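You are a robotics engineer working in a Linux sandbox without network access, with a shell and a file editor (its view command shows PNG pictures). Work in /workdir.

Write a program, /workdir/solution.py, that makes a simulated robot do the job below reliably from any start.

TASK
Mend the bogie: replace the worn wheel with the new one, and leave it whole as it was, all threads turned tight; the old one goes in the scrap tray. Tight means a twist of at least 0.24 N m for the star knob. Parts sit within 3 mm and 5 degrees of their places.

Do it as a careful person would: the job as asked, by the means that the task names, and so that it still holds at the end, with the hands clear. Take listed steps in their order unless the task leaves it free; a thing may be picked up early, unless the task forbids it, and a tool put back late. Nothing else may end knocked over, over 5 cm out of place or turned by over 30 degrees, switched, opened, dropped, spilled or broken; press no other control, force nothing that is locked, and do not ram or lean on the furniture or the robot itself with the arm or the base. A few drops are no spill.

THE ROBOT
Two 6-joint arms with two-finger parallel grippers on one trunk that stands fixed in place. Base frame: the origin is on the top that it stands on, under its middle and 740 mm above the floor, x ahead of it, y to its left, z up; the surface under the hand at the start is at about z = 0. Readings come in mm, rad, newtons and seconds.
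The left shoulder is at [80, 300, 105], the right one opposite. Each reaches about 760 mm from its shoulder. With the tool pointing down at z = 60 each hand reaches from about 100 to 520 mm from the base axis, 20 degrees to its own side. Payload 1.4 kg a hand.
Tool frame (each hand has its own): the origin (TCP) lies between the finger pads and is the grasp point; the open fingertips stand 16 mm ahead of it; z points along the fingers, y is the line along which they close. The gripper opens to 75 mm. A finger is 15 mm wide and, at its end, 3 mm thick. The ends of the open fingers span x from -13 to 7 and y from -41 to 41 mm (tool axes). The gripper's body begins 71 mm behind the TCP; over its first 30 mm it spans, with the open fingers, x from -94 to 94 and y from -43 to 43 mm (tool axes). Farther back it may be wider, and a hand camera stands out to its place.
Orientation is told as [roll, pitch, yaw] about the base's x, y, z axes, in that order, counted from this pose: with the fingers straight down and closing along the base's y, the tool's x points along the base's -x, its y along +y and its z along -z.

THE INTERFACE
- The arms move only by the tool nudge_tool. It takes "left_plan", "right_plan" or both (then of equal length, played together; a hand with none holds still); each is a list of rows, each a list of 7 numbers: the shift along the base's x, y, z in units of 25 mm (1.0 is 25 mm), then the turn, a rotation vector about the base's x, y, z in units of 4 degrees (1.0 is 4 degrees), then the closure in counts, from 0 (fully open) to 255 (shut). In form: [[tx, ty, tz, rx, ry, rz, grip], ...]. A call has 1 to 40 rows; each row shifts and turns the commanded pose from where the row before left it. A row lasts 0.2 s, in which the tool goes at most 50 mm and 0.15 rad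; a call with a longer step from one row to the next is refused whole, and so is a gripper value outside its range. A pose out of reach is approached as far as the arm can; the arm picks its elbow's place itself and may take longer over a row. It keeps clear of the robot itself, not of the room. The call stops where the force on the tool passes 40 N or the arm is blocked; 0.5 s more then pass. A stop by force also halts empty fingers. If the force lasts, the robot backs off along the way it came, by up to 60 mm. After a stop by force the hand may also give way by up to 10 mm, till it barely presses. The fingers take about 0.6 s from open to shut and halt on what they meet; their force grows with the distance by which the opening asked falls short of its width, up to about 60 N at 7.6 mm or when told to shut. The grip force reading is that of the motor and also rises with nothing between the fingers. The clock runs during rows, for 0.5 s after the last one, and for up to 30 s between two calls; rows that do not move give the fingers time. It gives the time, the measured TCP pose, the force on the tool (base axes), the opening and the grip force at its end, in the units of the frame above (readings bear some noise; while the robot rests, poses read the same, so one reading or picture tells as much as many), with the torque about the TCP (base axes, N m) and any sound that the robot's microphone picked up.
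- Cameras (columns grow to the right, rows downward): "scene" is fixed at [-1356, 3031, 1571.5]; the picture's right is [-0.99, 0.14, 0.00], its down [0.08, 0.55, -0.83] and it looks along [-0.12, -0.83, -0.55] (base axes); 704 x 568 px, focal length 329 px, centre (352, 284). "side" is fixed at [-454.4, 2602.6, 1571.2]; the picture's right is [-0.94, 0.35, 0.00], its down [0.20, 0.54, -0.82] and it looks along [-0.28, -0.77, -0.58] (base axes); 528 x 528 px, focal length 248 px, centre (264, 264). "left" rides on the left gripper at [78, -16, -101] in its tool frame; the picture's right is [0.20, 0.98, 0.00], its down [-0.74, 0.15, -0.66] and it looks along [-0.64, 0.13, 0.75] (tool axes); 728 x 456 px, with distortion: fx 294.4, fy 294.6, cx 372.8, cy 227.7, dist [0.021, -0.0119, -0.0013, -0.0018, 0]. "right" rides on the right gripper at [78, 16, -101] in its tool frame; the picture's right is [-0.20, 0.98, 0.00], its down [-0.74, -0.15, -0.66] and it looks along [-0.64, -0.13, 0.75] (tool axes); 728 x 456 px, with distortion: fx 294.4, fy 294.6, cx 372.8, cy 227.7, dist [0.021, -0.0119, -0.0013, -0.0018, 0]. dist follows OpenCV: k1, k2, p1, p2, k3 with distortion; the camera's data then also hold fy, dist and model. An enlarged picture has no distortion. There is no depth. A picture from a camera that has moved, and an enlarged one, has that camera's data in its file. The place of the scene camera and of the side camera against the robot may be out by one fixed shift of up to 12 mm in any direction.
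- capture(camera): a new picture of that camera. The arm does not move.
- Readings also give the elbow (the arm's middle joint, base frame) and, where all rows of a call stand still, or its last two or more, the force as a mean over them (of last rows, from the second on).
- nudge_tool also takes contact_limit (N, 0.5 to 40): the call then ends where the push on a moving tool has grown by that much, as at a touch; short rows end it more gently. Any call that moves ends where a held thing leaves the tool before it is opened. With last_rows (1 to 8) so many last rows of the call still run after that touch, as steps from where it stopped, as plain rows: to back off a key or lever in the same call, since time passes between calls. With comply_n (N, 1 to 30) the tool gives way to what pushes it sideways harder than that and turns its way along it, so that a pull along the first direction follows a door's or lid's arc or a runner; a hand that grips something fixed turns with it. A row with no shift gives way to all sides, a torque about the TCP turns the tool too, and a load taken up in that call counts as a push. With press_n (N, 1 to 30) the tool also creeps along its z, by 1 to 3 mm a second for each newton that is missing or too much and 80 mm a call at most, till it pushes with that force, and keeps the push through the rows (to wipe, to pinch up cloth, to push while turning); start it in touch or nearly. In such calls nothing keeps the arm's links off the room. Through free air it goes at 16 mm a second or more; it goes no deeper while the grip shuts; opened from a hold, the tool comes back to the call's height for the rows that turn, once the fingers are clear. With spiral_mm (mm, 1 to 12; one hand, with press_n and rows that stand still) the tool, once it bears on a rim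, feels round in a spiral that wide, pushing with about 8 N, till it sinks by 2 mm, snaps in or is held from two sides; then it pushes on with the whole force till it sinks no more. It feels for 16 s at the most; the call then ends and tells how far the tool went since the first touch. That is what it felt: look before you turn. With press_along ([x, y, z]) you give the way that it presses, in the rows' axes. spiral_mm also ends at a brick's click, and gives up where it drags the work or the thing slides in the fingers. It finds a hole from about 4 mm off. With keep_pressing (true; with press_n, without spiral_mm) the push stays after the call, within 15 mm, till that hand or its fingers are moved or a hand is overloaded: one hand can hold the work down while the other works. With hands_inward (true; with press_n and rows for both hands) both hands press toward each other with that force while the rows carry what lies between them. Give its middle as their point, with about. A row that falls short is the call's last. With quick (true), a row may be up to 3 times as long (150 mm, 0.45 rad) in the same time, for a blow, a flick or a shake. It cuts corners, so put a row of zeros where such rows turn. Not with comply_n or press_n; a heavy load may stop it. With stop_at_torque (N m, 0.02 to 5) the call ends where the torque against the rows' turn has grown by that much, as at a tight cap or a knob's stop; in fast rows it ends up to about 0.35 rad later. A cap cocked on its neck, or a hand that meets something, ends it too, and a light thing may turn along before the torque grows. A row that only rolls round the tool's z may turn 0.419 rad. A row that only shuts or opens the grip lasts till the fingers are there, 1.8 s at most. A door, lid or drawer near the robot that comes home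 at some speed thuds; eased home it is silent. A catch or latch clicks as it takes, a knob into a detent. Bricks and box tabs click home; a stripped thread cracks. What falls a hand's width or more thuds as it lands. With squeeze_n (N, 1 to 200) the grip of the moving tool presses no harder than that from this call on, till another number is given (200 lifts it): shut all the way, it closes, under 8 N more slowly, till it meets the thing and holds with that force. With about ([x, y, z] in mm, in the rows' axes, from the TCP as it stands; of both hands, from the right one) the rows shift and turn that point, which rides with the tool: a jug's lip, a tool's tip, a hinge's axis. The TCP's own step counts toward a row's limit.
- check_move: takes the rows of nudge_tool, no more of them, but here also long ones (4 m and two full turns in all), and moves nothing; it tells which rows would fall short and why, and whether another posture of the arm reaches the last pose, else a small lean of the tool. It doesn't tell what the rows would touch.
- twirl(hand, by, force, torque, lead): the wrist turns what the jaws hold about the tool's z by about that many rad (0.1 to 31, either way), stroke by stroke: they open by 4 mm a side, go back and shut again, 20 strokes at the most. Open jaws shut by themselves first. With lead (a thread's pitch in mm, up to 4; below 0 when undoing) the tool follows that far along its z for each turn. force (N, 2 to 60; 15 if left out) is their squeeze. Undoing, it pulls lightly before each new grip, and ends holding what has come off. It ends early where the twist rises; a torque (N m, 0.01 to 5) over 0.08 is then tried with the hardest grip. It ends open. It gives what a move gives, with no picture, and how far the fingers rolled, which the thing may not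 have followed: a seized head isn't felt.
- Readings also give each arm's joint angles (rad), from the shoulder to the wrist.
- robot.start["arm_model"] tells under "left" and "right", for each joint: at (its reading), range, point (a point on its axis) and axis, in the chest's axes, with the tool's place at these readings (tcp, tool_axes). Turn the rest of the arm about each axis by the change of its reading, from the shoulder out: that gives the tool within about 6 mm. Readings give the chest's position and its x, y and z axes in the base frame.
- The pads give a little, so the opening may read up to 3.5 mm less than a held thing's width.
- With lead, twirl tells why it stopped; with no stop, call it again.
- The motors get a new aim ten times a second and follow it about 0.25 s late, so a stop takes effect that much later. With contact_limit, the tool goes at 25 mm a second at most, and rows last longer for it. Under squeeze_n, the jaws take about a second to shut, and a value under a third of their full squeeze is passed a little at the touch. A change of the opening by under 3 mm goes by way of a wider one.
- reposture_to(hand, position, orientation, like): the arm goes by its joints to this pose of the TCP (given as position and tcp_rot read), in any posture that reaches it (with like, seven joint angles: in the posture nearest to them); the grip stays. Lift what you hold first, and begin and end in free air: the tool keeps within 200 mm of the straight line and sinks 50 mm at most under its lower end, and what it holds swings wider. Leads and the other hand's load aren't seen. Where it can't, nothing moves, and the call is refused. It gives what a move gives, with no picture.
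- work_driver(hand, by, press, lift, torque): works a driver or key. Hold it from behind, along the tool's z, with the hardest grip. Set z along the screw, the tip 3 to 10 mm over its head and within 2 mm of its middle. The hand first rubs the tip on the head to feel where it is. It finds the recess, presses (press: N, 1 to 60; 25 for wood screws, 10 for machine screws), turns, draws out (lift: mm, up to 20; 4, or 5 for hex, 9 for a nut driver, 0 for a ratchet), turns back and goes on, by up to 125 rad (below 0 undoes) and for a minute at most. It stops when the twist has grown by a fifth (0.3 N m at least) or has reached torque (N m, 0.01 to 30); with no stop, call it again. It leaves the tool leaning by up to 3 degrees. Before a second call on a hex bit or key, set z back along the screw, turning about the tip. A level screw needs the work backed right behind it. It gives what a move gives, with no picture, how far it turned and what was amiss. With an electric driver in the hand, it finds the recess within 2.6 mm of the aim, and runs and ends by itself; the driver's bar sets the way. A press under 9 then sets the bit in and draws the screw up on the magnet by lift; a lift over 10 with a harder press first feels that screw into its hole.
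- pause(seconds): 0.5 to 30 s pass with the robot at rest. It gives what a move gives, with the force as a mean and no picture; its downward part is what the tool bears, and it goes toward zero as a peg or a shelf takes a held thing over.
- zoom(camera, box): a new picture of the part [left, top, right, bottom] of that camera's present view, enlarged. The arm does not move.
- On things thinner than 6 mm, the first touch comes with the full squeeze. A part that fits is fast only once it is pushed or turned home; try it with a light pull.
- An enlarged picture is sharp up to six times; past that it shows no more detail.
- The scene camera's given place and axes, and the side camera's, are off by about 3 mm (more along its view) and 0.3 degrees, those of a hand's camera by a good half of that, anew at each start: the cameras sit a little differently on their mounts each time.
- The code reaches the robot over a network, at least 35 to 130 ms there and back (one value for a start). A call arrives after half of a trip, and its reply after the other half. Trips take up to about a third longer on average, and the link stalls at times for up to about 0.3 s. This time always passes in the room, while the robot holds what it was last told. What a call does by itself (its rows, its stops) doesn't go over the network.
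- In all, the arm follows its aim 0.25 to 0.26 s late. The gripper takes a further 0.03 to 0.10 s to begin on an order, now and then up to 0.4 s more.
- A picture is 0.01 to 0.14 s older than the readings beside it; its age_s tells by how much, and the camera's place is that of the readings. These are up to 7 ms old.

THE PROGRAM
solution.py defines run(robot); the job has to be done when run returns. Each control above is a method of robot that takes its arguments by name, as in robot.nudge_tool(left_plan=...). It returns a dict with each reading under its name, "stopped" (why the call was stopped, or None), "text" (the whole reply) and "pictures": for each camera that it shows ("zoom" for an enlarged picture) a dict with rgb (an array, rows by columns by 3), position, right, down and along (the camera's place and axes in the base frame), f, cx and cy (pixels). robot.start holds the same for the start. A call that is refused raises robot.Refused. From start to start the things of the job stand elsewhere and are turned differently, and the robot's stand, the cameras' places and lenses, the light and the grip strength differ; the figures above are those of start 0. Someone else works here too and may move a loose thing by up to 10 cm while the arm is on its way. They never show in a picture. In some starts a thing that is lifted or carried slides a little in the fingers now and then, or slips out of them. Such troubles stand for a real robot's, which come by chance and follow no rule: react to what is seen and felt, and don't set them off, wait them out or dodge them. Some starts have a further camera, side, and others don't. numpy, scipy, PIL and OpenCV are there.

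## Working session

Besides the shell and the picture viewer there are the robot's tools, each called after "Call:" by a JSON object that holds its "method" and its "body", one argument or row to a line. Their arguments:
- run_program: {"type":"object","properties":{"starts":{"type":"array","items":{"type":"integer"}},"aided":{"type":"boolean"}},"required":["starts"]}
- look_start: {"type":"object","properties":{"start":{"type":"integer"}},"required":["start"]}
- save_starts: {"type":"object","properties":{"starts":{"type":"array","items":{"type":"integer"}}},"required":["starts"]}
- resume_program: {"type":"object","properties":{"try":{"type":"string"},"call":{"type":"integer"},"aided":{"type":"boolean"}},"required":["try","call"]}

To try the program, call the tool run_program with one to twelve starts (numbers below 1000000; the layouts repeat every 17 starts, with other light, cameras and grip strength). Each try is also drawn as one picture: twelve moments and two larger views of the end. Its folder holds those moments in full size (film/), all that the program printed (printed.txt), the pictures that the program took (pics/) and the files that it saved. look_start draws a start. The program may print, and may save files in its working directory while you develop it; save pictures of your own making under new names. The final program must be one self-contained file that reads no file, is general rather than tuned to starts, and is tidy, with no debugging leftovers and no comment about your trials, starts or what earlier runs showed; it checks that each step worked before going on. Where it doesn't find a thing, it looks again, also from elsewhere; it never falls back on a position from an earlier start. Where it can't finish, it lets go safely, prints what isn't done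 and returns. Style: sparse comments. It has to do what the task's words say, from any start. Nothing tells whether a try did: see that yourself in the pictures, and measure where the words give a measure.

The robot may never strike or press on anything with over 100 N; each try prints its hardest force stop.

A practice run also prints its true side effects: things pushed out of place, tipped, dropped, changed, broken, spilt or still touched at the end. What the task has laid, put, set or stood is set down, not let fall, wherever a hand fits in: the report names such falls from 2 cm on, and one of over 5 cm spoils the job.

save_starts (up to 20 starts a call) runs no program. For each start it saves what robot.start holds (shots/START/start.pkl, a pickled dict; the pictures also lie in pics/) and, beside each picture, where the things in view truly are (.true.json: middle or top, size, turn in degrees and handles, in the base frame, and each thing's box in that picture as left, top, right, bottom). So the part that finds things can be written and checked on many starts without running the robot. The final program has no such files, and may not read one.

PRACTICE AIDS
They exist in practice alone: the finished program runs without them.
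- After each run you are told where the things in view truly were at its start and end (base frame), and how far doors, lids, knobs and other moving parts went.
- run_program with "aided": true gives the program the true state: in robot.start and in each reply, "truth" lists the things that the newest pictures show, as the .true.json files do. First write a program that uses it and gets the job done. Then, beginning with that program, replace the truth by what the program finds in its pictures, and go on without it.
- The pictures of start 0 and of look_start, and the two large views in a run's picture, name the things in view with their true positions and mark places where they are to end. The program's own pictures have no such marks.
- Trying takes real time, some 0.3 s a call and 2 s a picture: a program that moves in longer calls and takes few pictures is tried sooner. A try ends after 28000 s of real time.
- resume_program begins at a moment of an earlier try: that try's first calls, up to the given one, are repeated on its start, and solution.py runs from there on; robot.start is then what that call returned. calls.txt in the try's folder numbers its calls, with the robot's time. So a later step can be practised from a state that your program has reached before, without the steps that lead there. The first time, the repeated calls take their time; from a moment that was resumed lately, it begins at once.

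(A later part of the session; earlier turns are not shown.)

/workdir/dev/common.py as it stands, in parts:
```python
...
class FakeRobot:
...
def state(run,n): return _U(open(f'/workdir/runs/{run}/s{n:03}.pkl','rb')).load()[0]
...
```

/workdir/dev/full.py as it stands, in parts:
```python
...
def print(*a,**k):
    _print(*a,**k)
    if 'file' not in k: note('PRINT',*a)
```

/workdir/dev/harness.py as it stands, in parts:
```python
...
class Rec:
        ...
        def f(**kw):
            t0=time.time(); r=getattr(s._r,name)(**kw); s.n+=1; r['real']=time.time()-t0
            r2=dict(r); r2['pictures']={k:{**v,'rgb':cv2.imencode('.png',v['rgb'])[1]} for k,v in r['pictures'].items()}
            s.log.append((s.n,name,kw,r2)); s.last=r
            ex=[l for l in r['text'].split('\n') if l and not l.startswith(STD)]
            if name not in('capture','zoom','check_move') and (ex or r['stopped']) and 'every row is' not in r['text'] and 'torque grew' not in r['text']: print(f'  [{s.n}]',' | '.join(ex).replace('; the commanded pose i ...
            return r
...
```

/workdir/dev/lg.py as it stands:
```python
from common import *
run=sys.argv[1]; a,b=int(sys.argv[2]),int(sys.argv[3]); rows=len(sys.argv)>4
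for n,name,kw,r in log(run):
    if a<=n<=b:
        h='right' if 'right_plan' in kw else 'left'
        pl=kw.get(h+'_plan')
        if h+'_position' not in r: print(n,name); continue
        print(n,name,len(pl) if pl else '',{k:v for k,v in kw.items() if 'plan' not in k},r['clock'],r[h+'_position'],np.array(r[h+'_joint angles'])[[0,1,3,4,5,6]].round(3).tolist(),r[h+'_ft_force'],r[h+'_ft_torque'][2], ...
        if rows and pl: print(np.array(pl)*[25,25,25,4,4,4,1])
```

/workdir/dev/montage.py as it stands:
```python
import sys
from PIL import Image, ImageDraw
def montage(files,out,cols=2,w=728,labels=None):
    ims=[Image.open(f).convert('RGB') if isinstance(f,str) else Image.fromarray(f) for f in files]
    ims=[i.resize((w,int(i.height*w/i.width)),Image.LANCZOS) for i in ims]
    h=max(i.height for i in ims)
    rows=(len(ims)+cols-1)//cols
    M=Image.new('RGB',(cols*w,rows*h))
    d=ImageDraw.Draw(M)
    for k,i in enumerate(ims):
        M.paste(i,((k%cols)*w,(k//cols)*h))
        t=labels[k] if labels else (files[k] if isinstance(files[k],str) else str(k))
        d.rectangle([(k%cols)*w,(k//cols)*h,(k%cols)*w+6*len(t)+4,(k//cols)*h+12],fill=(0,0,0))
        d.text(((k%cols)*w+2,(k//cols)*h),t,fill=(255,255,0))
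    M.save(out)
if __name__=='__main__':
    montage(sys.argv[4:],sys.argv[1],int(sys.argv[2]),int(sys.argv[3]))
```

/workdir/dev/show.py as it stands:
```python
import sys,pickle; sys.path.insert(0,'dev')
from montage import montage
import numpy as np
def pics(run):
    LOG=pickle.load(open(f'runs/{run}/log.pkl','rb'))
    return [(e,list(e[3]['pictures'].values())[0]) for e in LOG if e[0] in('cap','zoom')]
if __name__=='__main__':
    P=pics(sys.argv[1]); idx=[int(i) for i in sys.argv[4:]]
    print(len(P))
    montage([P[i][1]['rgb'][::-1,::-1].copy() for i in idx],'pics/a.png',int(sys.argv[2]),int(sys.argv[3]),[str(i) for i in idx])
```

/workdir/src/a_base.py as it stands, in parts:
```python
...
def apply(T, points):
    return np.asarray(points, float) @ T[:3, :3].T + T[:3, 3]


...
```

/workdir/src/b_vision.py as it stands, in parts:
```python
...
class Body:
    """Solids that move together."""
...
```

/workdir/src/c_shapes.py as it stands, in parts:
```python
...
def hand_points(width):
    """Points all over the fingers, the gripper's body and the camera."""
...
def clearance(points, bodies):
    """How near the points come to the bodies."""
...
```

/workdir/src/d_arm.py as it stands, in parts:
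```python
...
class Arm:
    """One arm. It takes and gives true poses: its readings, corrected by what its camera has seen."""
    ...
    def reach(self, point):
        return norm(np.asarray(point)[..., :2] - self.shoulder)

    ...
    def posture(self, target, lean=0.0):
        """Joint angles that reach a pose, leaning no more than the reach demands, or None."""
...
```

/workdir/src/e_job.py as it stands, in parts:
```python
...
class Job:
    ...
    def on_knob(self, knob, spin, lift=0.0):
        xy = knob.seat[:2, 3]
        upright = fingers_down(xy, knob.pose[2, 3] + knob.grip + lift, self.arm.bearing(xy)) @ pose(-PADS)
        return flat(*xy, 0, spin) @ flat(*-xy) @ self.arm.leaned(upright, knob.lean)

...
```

```bash
cd /workdir && awk '{print}' runs/028_start1/lag.txt | cut -c1-150 | awk 'NR%4==1' | head -90; OMP_NUM_THREADS=1 python3 dev/lg.py 028_start1 282 296
```

```text
1 l miss [-5. -0.  7.  0. -3. -7.] aim [ -2. -12.   7.  17.  15.  -8.] [-1.6  0.6 -1.4] {}
8 l miss [ 1.  2. -2.  4.  0. -6.] aim [ -3. -15.  16.  13.  12.  20.] [-0.9  0.2  0.2] {'quick': True}
17 l miss [-1. -3.  0. -2. -8. -6.] aim [ 13.  10. -15. -17.  -8.  -9.] [-0.7 -0.5  0.5] {'quick': True}
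25 l miss [-8. -0. -2.  2. -4. -4.] aim [ -4.  13.  16. -19.   3. -11.] [0.5 0.9 0.4] {'quick': True}
33 l miss [-4.  7. -4. -2. -7. -0.] aim [ -8.   5.  20. -18.  -8. -15.] [ 0.9 -1.1 -0.5] {'quick': True}
41 l miss [-5.  8. -8.  2. -7. -6.] aim [ -7.   4.  23. -21.  -8. -10.] [ 1.2 -1.   0.1] {'quick': True}
53 l miss [ 4.  5. -7.  1.  3.  4.] aim [-11. -15.  22. -21.   9. -19.] [ 1.5 -0.6  0.6] {'quick': True}
59 l miss [ 6.  2. -1.  2. -0. 10.] aim [-6. -3. -3. 18. 15.  5.] [-0.6 -0.9 -0.1] {}
65 l miss [ 6.  1. -0.  2. -1. 10.] aim [-6. -2. -4. 18. 16.  5.] [-0.7 -1.1 -0.2] {}
71 l miss [11.  0. -8. -0.  1.  4.] aim [-17.  -1.  22. -17.  14. -18.] [ 2.1 -2.2  2.3] {}
77 l miss [  8.   1. -10.   3.  -5.  10.] aim [-19.  -2.  26. -23.  -7. -25.] [ 1.4 -2.4  2.4] {'quick': True}
82 l miss [ 7.  0. -8. -3. -2. 11.] aim [-18.   3.  23. -17. -13. -26.] [ 2.1 -1.8  2. ] {}
94 l miss [10.  9. -8.  1.  5. 12.] aim [  2.   2.  24. -21.  10.   3.] [ 1.7 -1.9  0.1] {'quick': True}
106 l miss [ -4.  16. -28.  12.  -1.  -3.] aim [  4. -38.   4.   8.   1.   3.] [ 2.8 -3.6  1.8] {}
114 l miss [  1.   6. -14.   3.  -1.   2.] aim [-11. -20.  29. -23. -14. -17.] [ 2.7 -1.8  1.7] {}
118 l miss [  4.  10. -21.   5.  -1.   1.] aim [-11.   2.  35. -25.  -8. -15.] [ 4.1 -3.1  2.4] {}
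122 l miss [  4.  10. -22.   7.   0.   1.] aim [-11. -25.  36. -24.  -1.  -4.] [ 3.8 -2.7  2.5] {}
130 l miss [ 8. -5.  4.  4. 14. 12.] aim [-19.  22. -26.  13.  -1.   2.] [-0.7 -1.8  0.8] {'quick': False}
141 l miss [  8.   5. -15.  14. -14.  -2.] aim [  4.  12.  31. -34.   2. -12.] [-2.6 -3.8  2.2] {'quick': True}
151 l miss [  5.  22. -17.   8.   8.  13.] aim [-12. -35.  32. -20.   8.   2.] [ 2.4 -1.4 -0.5] {'quick': False}
158 l miss [ -1.  20. -19.   5.  -2.   8.] aim [-10. -35.  34. -26.  -5.   7.] [ 3.4 -1.8  0.3] {}
164 l miss [ 2.  2. -2.  2.  4. -0.] aim [-2. -3. -2. -2.  8.  0.] [-0.1  0.3  0.1] {}
175 l miss [ -3.   4. -20.  13.   3.   1.] aim [ 10.  14.  34. -31.  12.  14.] [ 2.5 -2.   3.6] {}
179 l miss [ -5.   4. -25.  16.  -3.  -4.] aim [ 12. -25.  39. -33.  15.  18.] [ 2.6 -3.2  4.6] {}
187 l miss [  8.  17. -20.   3.  -0.  13.] aim [-17. -30.  36. -24. -12.   2.] [ 4.1 -2.9  1.2] {'quick': False}
192 l miss [  9.  13. -15.  -1.  -2.   3.] aim [-16. -26.  29. -17.   2. -17.] [ 3.5 -2.8  0.7] {}
196 l miss [  9.  14. -16.   2.   2.   1.] aim [-15. -27.  30. -16.  -1. -16.] [ 3.2 -2.   0.8] {}
201 l miss [ 2. -0. -5.  3.  3.  3.] aim [ -2.  -1.   1.   2. -15.  -6.] [ 0.3 -0.1  1.1] {}
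205 l miss [-0.  1. -2. -2. -1.  6.] aim [  0.  -2.  -2. -19.  -6. -22.] [ 0.8 -0.5  0.1] {}
210 l miss [  1.  17. -17.  -1.  -2.  -0.] aim [ -7. -31.  31. -17.   2.  -4.] [ 4.5 -1.3  0.4] {}
214 l miss [ 3. -1.  1. -2. -0.  3.] aim [ -3.  -0.  -5. -16.  -5. -18.] [ 0.1 -0.8 -0.1] {}
224 l miss [20. -2. -9.  7.  2.  6.] aim [-26.  12.  23. -24. -12. -21.] [ 3.5 -2.   2.3] {}
228 l miss [ 11.   2. -21. -17.   2.  16.] aim [-22. -16.  -2.  -2. -17. -32.] [10.2  3.8  3.5] {}
232 l miss [ 6. -0. -2.  6. -4. 12.] aim [-6. -1. -2.  5. 19.  3.] [ 0.4 -2.4  0.5] {}
236 l miss [16. -5. -6. 11.  0. 17.] aim [-28.  15.  20. -32. -15. -32.] [ 1.7 -3.2  2.4] {}
240 l miss [11. -0. -0.  3. -2. 15.] aim [-11.  -1.  -4.   2.  17.   0.] [ 1.1 -2.9  0.1] {}
244 l miss [19. -6. -6.  7. -1. 11.] aim [-25.  17.  20. -25.  -7. -25.] [ 2.9 -2.9  2.4] {}
248 l miss [ 15.  -5. -17. -10.   1.  15.] aim [-26.  -4.  -5.  -8. -16. -31.] [8.7 1.7 4. ] {}
252 l miss [  9.   1. -14.  11.  -6.   5.] aim [ -9. -15.  -9.  10.   6.  -5.] [ 2.3 -2.1  2.9] {}
260 l miss [-14.  12. -13.   2.  -8.   1.] aim [ 20. -21.  27. -20.  -6.   4.] [ 1.2 -2.5  1.4] {'quick': True}
269 l miss [ 10.  -2. -11.  20.   9.  12.] aim [-21.  13.  25. -37.   5. -26.] [-0.7 -1.3  3.5] {'quick': True}
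275 l miss [ 9.  0. -0.  2. -2. 12.] aim [-9. -1. -4.  1. 17.  3.] [ 0.9 -2.2  0. ] {}
284 l miss [  4.   7. -17.   7.   3.   3.] aim [-15.   5.  32. -28.  -3. -19.] [ 2.7 -0.4  2.7] {}
288 l miss [ 2. -1. -1.  7. -4.  3.] aim [-2. -1. -3. 14. 16. -3.] [-1.3 -1.3  0.6] {}
292 l miss [ 7.  2. -8.  6.  3.  2.] aim [ -7.  -3.   4. -27.   9.  -2.] [ 0.6 -0.9  1.7] {}
296 l miss [ 7.  1. -6. 13. -0.  4.] aim [-7. -2.  2.  7. 12. -4.] [-1.7 -1.6  1.6] {}
300 l miss [  2.   9. -13.   7.   1.   2.] aim [-13.   3.  28. -27.  -1. -18.] [ 1.8 -0.3  1.4] {}
304 l miss [ 2.  1. -5. 16. -3.  2.] aim [-2. -2.  1.  4. 15.  0.] [-2.7 -1.   1.6] {}
310 l miss [  7.   8. -23.  13.  -3.   4.] aim [ -7. -21.  -0.   7.   3.  -4.] [ 2.4 -1.9  4. ] {}
318 l miss [ -1.   4. -20.  10.  -1.   3.] aim [ -6. -17.  34. -28. -11.  13.] [ 2.5 -3.4  3.6] {}
322 l miss [ -1.  14. -16.  21.   2.  -9.] aim [ -1. -28.  30.  -0.   1.  -6.] [0.3 1.1 1.5] {}
326 l miss [-3.  3. -7. 15.  1. -0.] aim [ 3. -4.  3.  6. 14. 15.] [-0.2  1.4  1.5] {}
330 l miss [  0.  10. -23.  11.  -1.  -0.] aim [  0.   2.  37. -31.  -6.   5.] [ 2.8 -3.7  3. ] {}
334 l miss [ -1.   8. -19.  10.  -1.  -1.] aim [  2. -23.  34. -31.   0.   3.] [ 2.2 -2.6  2.6] {}
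340 l miss [  4.   5. -17.   6.   2.   9.] aim [  4.   7.  32. -27.  -4.   7.] [ 1.4 -3.1  2.7] {'quick': True}
350 l miss [  5.   9. -19.   9.   2.   2.] aim [-12. -25.  34. -27.   5. -18.] [ 2.1 -1.9  2.5] {}
356 l miss [ 1.  0. -6. 12. -1.  1.] aim [-1. -2.  2.  8. 15.  1.] [-1.5  0.1  1.8] {}
360 l miss [ 0.  2. -8. 13.  1.  1.] aim [-0. -3.  4.  7.  5. -1.] [-1.   0.4  2. ] {}
364 l miss [ -0.  -1. -17.   6.  -2.  -0.] aim [  3.   2.  32. -26.   2.   7.] [ 2.7 -1.5  3.9] {}
368 l miss [  2.  -0. -18.   8.   0.   0.] aim [ -4.  -8.  33. -28.   0.  -4.] [ 2.2 -1.5  4. ] {}
372 l miss [  0.   3. -16.   7.   0.   0.] aim [ -0.  10.  31. -24.  -0.  -1.] [ 2.3 -1.   2.9] {}
376 l miss [-1.  0. -9.  4. -0. -0.] aim [  1.  -1.   5. -24.   5.   1.] [ 1.2 -0.4  1.9] {}
381 l miss [  1.  -2. -19.   5.  -1.   2.] aim [ -2.   7.  34. -26.   1.  -4.] [ 3.  -1.9  4.3] {}
385 l miss [-0. -0. -4. 11.  0.  1.] aim [ 0. -1.  0.  9.  5. -0.] [-1.4  0.7  1.7] {}
389 l miss [  1.   7. -12.   6.  -0.   1.] aim [ -4.   6.  27. -26.   1.  -7.] [ 1.6 -1.1  1.3] {}
393 l miss [  0.  14. -24.  10.  -0.   0.] aim [ -4. -30.  38. -28.   1.  -8.] [ 3.5 -1.6  2.3] {}
397 l miss [  1.   0. -17.   4.  -1.   1.] aim [ -2.   7.  32. -24.   2.  -2.] [ 2.9 -1.8  3.2] {}
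401 l miss [-0.  0. -2.  4. -2. -0.] aim [  0.  -2.  -2. -25.   2.   0.] [-0.6 -0.   0.6] {}
406 l miss [  0.  13. -18.   9.   1.   0.] aim [  2. -29.  33. -27.  -2.   4.] [ 2.4 -0.9  1.3] {}
410 l miss [  2.   1. -17.   4.   2.   0.] aim [ -3.  -2.  32. -24.  -1.  -3.] [ 3.2 -1.5  3.2] {}
414 l miss [  1.   0. -10.   9.   0.  -1.] aim [ -1.  -2.   6. -30.   9.   3.] [ 0.2 -0.4  2.4] {}
418 l miss [ -0.  16. -21.  13.  -2.  -0.] aim [ -1.  -3.  36. -34.   2.  -2.] [ 2.1 -1.2  1.4] {}
422 l miss [  1.   4. -17.   4.  -1.  -1.] aim [ -3.  10.  32. -24.   2.  -5.] [ 3.1 -1.7  2.3] {}
426 l miss [ 1. -1. -6.  8. -2.  1.] aim [ -1.  -1.   2. -28.   3.  -0.] [-0.6 -0.3  1.8] {}
430 l miss [ 1.  2. -8. 11. -0.  0.] aim [-1. -3.  4. 10.  5.  1.] [-0.4 -0.1  1.9] {}
438 l miss [-1.  1.  2.  8. -1. -1.] aim [ 1. -2. -6. 12. 13. -9.] [-2.4  0.5 -0.7] {}
444 l miss [-0. -0. -1.  9. -4. -0.] aim [ 0. -1. -3. 11. 16. -8.] [-2.1 -0.1  0.3] {}
450 l miss [  5.  13. -15.  -1.  -1.   7.] aim [-16. -29.  29.  -8. -13. -23.] [ 3.7 -2.3  1.6] {}
455 l miss [ 0.  1.  0.  2. -1.  3.] aim [ -0.  -2.  -4.  18.  13. -19.] [-0.6 -0.  -0.3] {}
461 l miss [-2.  5. -1.  2. -3. -1.] aim [  2.  -6.  -3.  19.  -3. -14.] [-0.1 -0.  -0.4] {}
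468 l miss [ 1.  2. -1.  1.  0.  1.] aim [ -1.  -3.  -3.  20.  12. -17.] [ 0.  -0.1 -0.1] {}
478 l miss [ 1. -9.  2.  6. -2.  7.] aim [  9.   7.  12. -22.  -9.  11.] [-1.5 -0.8  0.9] {'quick': True}
485 l miss [ -5.  -1.   1.  -0. -16.  -8.] aim [  5.   0.  -5. -17.  -2.  -9.] [ 0.2 -1.7  0.7] {}
493 l miss [  2.   5.  -3.  -0. -12.   7.] aim [  8.   8.  17. -20.   2.   9.] [ 1.6 -2.   0.5] {'quick': True}
511 l miss [  1. -22.   7.  -3.   4.  55.] aim [ -1. -13. -22.  18.  -4. -55.] [1.  0.9 1.8] {}
282 zoom
283 nudge_tool 1 {} 488.3 [258.3, 294.8, 110.7] [-0.014, -0.138, 2.005, 1.251, 1.583, 0.23] [-3.3, 0.8, -2.4] -0.04 32.1 
284 nudge_tool 2 {} 489.3 [261.9, 295.1, 108.3] [-0.014, -0.127, 2.005, 1.236, 1.587, 0.23] [0.1, -0.3, 0.5] -0.01 32.1 
285 nudge_tool 1 {} 490.0 [257.7, 295.3, 109.1] [-0.01, -0.127, 2.005, 1.255, 1.59, 0.232] [-3.1, 1.4, -2.9] -0.04 32.1 
286 nudge_tool 1 {} 490.8 [258.8, 294.7, 111.0] [-0.002, -0.126, 1.997, 1.258, 1.599, 0.234] [-2.4, 0.8, -2.0] -0.02 32.1 
287 nudge_tool 2 {} 491.8 [262.4, 294.7, 108.0] [-0.002, -0.115, 1.998, 1.243, 1.597, 0.234] [0.0, 0.2, 2.1] 0.04 32.1 
288 nudge_tool 1 {} 492.5 [258.6, 294.7, 109.0] [0.0, -0.115, 1.997, 1.26, 1.6, 0.234] [-1.7, 0.6, -1.3] -0.03 32.1 
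289 nudge_tool 1 {} 493.3 [259.6, 294.6, 109.3] [0.007, -0.115, 1.995, 1.258, 1.607, 0.237] [-3.0, 1.0, -2.4] 0.0 32.1 
290 nudge_tool 2 {} 494.3 [262.6, 294.1, 107.4] [0.009, -0.112, 1.997, 1.244, 1.607, 0.236] [0.8, 0.5, 2.0] 0.0 32.1 
291 nudge_tool 1 {} 495.0 [258.7, 294.0, 108.5] [0.01, -0.11, 1.995, 1.26, 1.609, 0.237] [-1.0, 0.6, -2.4] 0.0 32.1 
292 nudge_tool 1 {} 495.8 [260.0, 293.8, 110.0] [0.017, -0.11, 1.988, 1.264, 1.616, 0.239] [-2.9, 0.5, -1.9] -0.05 32.1 
293 nudge_tool 2 {} 496.8 [262.4, 294.1, 109.1] [0.016, -0.108, 1.988, 1.253, 1.616, 0.237] [0.2, -0.6, 0.8] 0.02 32.1 
294 nudge_tool 2 {} 497.8 [264.1, 294.0, 108.8] [0.016, -0.108, 1.988, 1.246, 1.616, 0.237] [1.7, 0.4, 1.7] -0.01 32.1 
295 nudge_tool 2 {} 498.8 [263.1, 294.4, 107.3] [0.014, -0.11, 1.997, 1.241, 1.616, 0.236] [2.8, -0.6, 0.6] 0.06 32.1 
296 nudge_tool 1 {} 499.5 [258.1, 293.9, 109.4] [0.019, -0.11, 1.991, 1.267, 1.62, 0.237] [-2.6, 2.3, -2.2] -0.04 32.1 
```

```bash
cd /workdir && awk '$1>=45 && $1<=114' runs/028_start1/lag.txt | cut -c1-150; OMP_NUM_THREADS=1 python3 dev/lg.py 028_start1 84 110 | cut -c1-170
```

```text
48 l miss [ 4.  5. -8.  5. -6. -1.] aim [  3.   5.  23. -25.  -9. -14.] [-0.6 -1.8  0.9] {'quick': False}
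51 l miss [  0.   6. -12.   4.  -0.   0.] aim [ -0. -19. -12.  16.   0.  -0.] [ 1.5 -1.8  1.5] {}
53 l miss [ 4.  5. -7.  1.  3.  4.] aim [-11. -15.  22. -21.   9. -19.] [ 1.5 -0.6  0.6] {'quick': True}
55 l miss [ 10.  10. -10.   1.  -8.   7.] aim [-17.   0.  24. -19.  -7. -22.] [ 1.7 -3.5  0.6] {'quick': True}
56 l miss [ 2. -0.  0.  0. -4.  6.] aim [-2. -1. -4. 20. 19.  9.] [-0.5 -1.  -0.2] {}
58 l miss [ 4.  3. -5. -1. -4.  4.] aim [-15.   6.  21. -19.  -8. -18.] [ 1.2 -1.6  0.7] {'quick': True}
59 l miss [ 6.  2. -1.  2. -0. 10.] aim [-6. -3. -3. 18. 15.  5.] [-0.6 -0.9 -0.1] {}
61 l miss [ 4.  6. -8. -0. -6.  6.] aim [-15.   2.  23. -20.  -6. -20.] [ 1.6 -1.9  0.8] {'quick': True}
62 l miss [ 5. -1.  1.  0. -2.  8.] aim [-5. -1. -5. 20. 17.  7.] [-0.6 -1.  -0.2] {}
64 l miss [ 4.  0. -6. -2. -5.  4.] aim [-15.   5.  21. -18.  -6. -18.] [ 1.7 -1.9  1.3] {'quick': True}
65 l miss [ 6.  1. -0.  2. -1. 10.] aim [-6. -2. -4. 18. 16.  5.] [-0.7 -1.1 -0.2] {}
67 l miss [ 4.  5. -7. -3. -4.  8.] aim [-15.  -1.  23. -17.  -8. -22.] [ 2.1 -1.7  1. ] {'quick': True}
68 l miss [ 4. -0. -1. -1. -2.  4.] aim [-4. -1. -3. 21. 17.  3.] [ 0.2 -1.1  0.2] {}
70 l miss [  6.  -0. -13.   6.  -5.   6.] aim [-18.   2.  28. -26.  -7. -20.] [ 1.4 -2.2  3.1] {'quick': True}
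71 l miss [11.  0. -8. -0.  1.  4.] aim [-17.  -1.  22. -17.  14. -18.] [ 2.1 -2.2  2.3] {}
72 l miss [ 6. -0.  0.  5. -5.  5.] aim [-6. -1. -4. 15. 17.  9.] [-1.5 -1.6 -0.3] {}
74 l miss [ 4. -0. -4. -5. -5.  0.] aim [-16.   0.  20. -15.  -7. -15.] [ 2.2 -2.1  1.1] {'quick': True}
75 l miss [ 7. -0.  0.  3. -2.  9.] aim [-7. -1. -4. 17. 17.  6.] [-1.1 -1.4 -0.1] {}
77 l miss [  8.   1. -10.   3.  -5.  10.] aim [-19.  -2.  26. -23.  -7. -25.] [ 1.4 -2.4  2.4] {'quick': True}
78 l miss [ 4.  1. -2.  7. -5.  8.] aim [-4. -2. -2. 13. 20.  5.] [-1.8 -1.2 -0.1] {}
80 l miss [  5.  -0. -11.   4.  -5.   7.] aim [-16.  -3.  27. -24.  -6. -21.] [ 1.6 -2.   2.8] {'quick': True}
81 l miss [ 7. -1. -2.  8. -3. 10.] aim [-7. -1. -2. 11. 18.  5.] [-1.9 -1.4  0.4] {}
82 l miss [ 7.  0. -8. -3. -2. 11.] aim [-18.   3.  23. -17. -13. -26.] [ 2.1 -1.8  2. ] {}
83 l miss [ 5. -1.  2.  1. -1. -0.] aim [-5. -0. -6. 19. 16. -0.] [-0.8 -1.  -0.5] {}
88 l miss [10.  4. -5.  7. -2.  7.] aim [-21.   6.  20. -27. -10. -22.] [ 1.1 -2.1  0.6] {'quick': False}
91 l miss [  9.   2. -10.  11.  -0.   6.] aim [ -9. -15. -14.   9.   0.  -6.] [ 1.3 -1.4  2. ] {}
94 l miss [10.  9. -8.  1.  5. 12.] aim [  2.   2.  24. -21.  10.   3.] [ 1.7 -1.9  0.1] {'quick': True}
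97 l miss [  1.   5. -12.   5.  -1.   3.] aim [-12.   6.  26. -22.  -3. -18.] [ 2.  -0.8  1.7] {}
98 l miss [ 4.  1. -1.  5. -2.  8.] aim [-4. -2. -3. 15. 14.  7.] [-1.4 -1.4  0.3] {}
103 l miss [-3. 11. -7.  4. -4. -8.] aim [  9.   6.  23. -25.  16.  -7.] [ 0.7 -0.6 -1.6] {'quick': False}
106 l miss [ -4.  16. -28.  12.  -1.  -3.] aim [  4. -38.   4.   8.   1.   3.] [ 2.8 -3.6  1.8] {}
109 l miss [  4.   8. -14.  12.  -4.  13.] aim [-16.   4.  30. -32. -11.   2.] [ 0.  -2.3  2. ] {'quick': True}
112 l miss [  5.   5. -19.  10.   1.  -4.] aim [-12.   7.  33. -27. -12. -11.] [ 2.7 -2.1  3.2] {}
113 l miss [ 3.  2. -2.  9.  1. -1.] aim [-3. -4. -2. 12. 14. 16.] [-1.5  0.3  0.4] {}
114 l miss [  1.   6. -14.   3.  -1.   2.] aim [-11. -20.  29. -23. -14. -17.] [ 2.7 -1.8  1.7] {}
84 nudge_tool 16 {'quick': True} 232.7 [266.5, 295.7, 107.3] [-0.202, -0.356, 2.192, 1.285, 1.543, 1.944] [-0.9, 1.2, -2.7] 0.0 32.3 
85 nudge_tool 3 {} 233.8 [267.5, 295.0, 118.3] [-0.195, -0.354, 2.149, 1.325, 1.543, 1.95] [-1.1, 0.4, -2.8] -0.01 32.3 
86 zoom
87 check_move
88 nudge_tool 29 {'quick': False} 243.0 [211.8, 412.7, 39.0] [-0.571, -0.103, 2.269, 0.986, 1.515, -0.522] [0.4, -0.4, 1.1] 0.01 32.3 
89 zoom
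90 nudge_tool 5 {} 244.9 [211.6, 413.3, 24.3] [-0.571, -0.086, 2.316, 0.915, 1.518, -0.525] [0.8, -1.0, 6.5] 0.01 32.3 
91 nudge_tool 4 {} 247.8 [213.4, 412.2, 56.1] [-0.564, -0.126, 2.217, 1.058, 1.517, -0.522] [-0.3, 0.3, -3.1] -0.05 48.3 
92 zoom
93 check_move
94 nudge_tool 16 {'quick': True} 252.3 [259.0, 246.3, 115.8] [0.194, -0.099, 1.957, 1.274, 1.546, 0.241] [0.7, 0.8, 1.8] -0.06 48.3 
95 zoom
96 check_move
97 nudge_tool 8 {} 255.2 [258.7, 246.7, 83.8] [0.19, -0.091, 2.075, 1.141, 1.545, 0.237] [-0.6, -1.1, 0.8] 0.04 53.3 
98 nudge_tool 1 {} 255.9 [255.6, 247.1, 84.3] [0.195, -0.091, 2.075, 1.155, 1.55, 0.246] [-2.6, 0.7, -2.9] -0.05 53.3 
99 nudge_tool 2 {} 257.1 [255.1, 247.0, 84.3] [0.197, -0.089, 2.073, 1.159, 1.553, 0.253] [-3.3, 1.6, -1.1] 0.0 31.5 
100 nudge_tool 6 {} 258.9 [258.8, 245.6, 121.0] [0.199, -0.089, 1.929, 1.306, 1.553, 0.253] [-0.5, 1.1, -3.7] -0.04 31.5 
101 zoom
102 check_move
103 nudge_tool 29 {'quick': False} 268.6 [197.1, 27.4, 44.3] [1.206, 0.286, 1.822, 1.045, 1.559, -0.84] [1.0, 0.4, 0.5] 0.06 31.5 
104 zoom
105 nudge_tool 5 {} 270.5 [199.5, 24.7, 33.2] [1.208, 0.3, 1.848, 0.991, 1.569, -0.833] [0.3, -0.8, 6.1] -0.07 31.5 
106 nudge_tool 4 {} 272.1 [202.5, 20.4, 64.8] [1.203, 0.29, 1.733, 1.119, 1.569, -0.834] [0.4, -0.1, -2.8] 0.03 46.4 
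107 zoom
108 check_move
109 nudge_tool 17 {'quick': True} 276.7 [254.9, 198.0, 90.5] [0.45, -0.026, 1.988, 1.173, 1.541, 0.049] [-1.4, -1.1, 2.8] -0.01 46.4 
110 zoom
```

```bash
cd /workdir && python3 - <<'E'
import cv2,numpy as np
ims=[cv2.imread(f'runs/{r}/o{n:03}.jpg') for r,n in (('028_start5',314),('028_start5',324),('028_start1',311),('028_start1',221))]
ims=[cv2.resize(i,(760,475)) for i in ims]
cv2.imwrite('pics/a.png',np.vstack([np.hstack(ims[:2]),np.hstack(ims[2:])]))
E
```

```text
(no output)
```

View /workdir/pics/a.png

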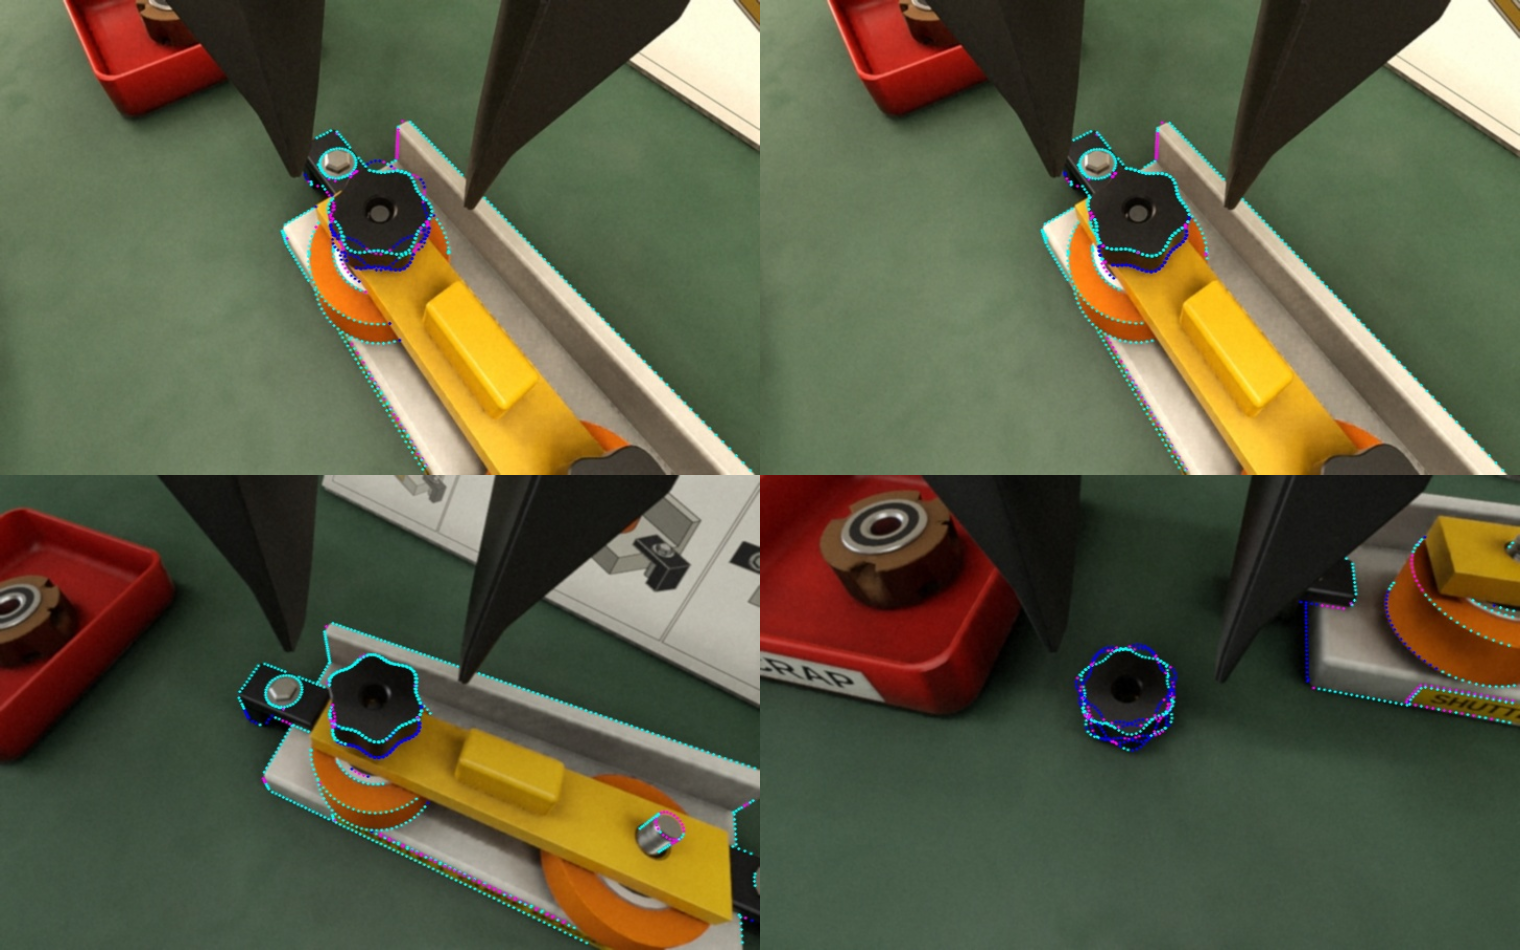

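```bash
cd /workdir
cat > dev/t23.py <<'E'
from common import *
for run,n in (('028_start2',60),('028_start1',52),('024_start8',None)):
    if n is None: n=sorted(int(f[-7:-4]) for f in glob.glob(f'/workdir/runs/{run}/s*.pkl'))[0]
    job=state(run,n); arm=job.arm; arm.limits=Arm(FakeRobot(2),'left').limits
    for knob in job.knobs:
        knob.grip=12; knob.pose=knob.seat
        spins=np.linspace(-2.3,2.3,24); block=Body(job.guard.solids[1:2],job.guard.seat); hand=hand_points(47)
        print(run,knob.name,arm.reach(knob.xy))
        for knob.lean in np.arange(0,0.4,0.04):
            r=np.array([arm.posture(job.on_knob(knob,s,25)) is not None for s in spins])
            g=[clearance(apply(job.on_knob(knob,s),hand),[block]) for s in spins]
            print(f'{knob.lean:.2f}',' '.join(f'{x:4.0f}' if ok else '   .' for x,ok in zip(g,r)))
            if r[2:-2].all(): break
E
OMP_NUM_THREADS=1 python3 dev/t23.py
```

```text
028_start2 right knob 358.9853221817383
0.00    .    .   10    6    3    2    3    3    2    2    2    4    6    9   14   15   10    6    6    2    2    2    .    .
028_start2 left knob 440.5068060217292
0.00    .    .    4    .    .    .    .    .    .    .    .    .    .    .    .    .    .    .    .    .    .    3    .    .
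0.04    .    .    .    .    .    .    .    .    .    .    .    .    .    .    .    .    .    .    .    .    .    .    .    .
0.08    .    .    .    .    .    .    .    .    .    .    .    .    .    .    .    .    .    .    .    .    .    .    .    .
0.12    .    .    .    .    .    .    .    .    2    3    6   11   13   17   21   17    .    .    .    .    .    .    .    .
0.16    .    .    .    .    .    .    3    2    2    3    6   10   13   16   20   16   13   10    .    .    .    .    .    .
0.20    .    .    .    .    .    3    4    2    2    3    6   10   12   16   19   16   12   10    6    .    .    .    .    .
0.24    .    .    .    .    .    3    4    2    2    3    6    9   12   15   18   15   12    9    6    .    .    .    .    .
0.28    .    .    .    .    .    3    4    2    2    3    6    9   11   15   18   14   11    9    5    .    .    .    .    .
0.32    .    .    .    .    .    3    4    2    2    3    6    9   11   14   17   14   11    8    5    .    .    .    .    .
0.36    .    .    .    .    .    3    4    2    2    3    5    8   10   13   17   13   10    8    5    .    .    .    .    .
028_start1 right knob 216.80376421283668
0.00    .    4    7   11   14   19   23   18   14   10    6    3    2    3    3    2    2    2    5    6    9   14   15    .
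028_start1 left knob 195.11258885373198
0.00    .    6    9   14   15   10    6    6    2    2    2    3    3    2    3    5    9   13   17   22   20   15   11    .
024_start8 right knob 344.12390355909133
0.00    .    .   19   23   18   14   10    6    3    2    3    3    2    2    2    4    6    9   14   15   10    6    6    .
024_start8 left knob 370.4031520485671
0.00    .    .   15   10    6    6    2    2    2    3    3    2    3    5    9   13   17   22   20   15   11    8    4    .
```

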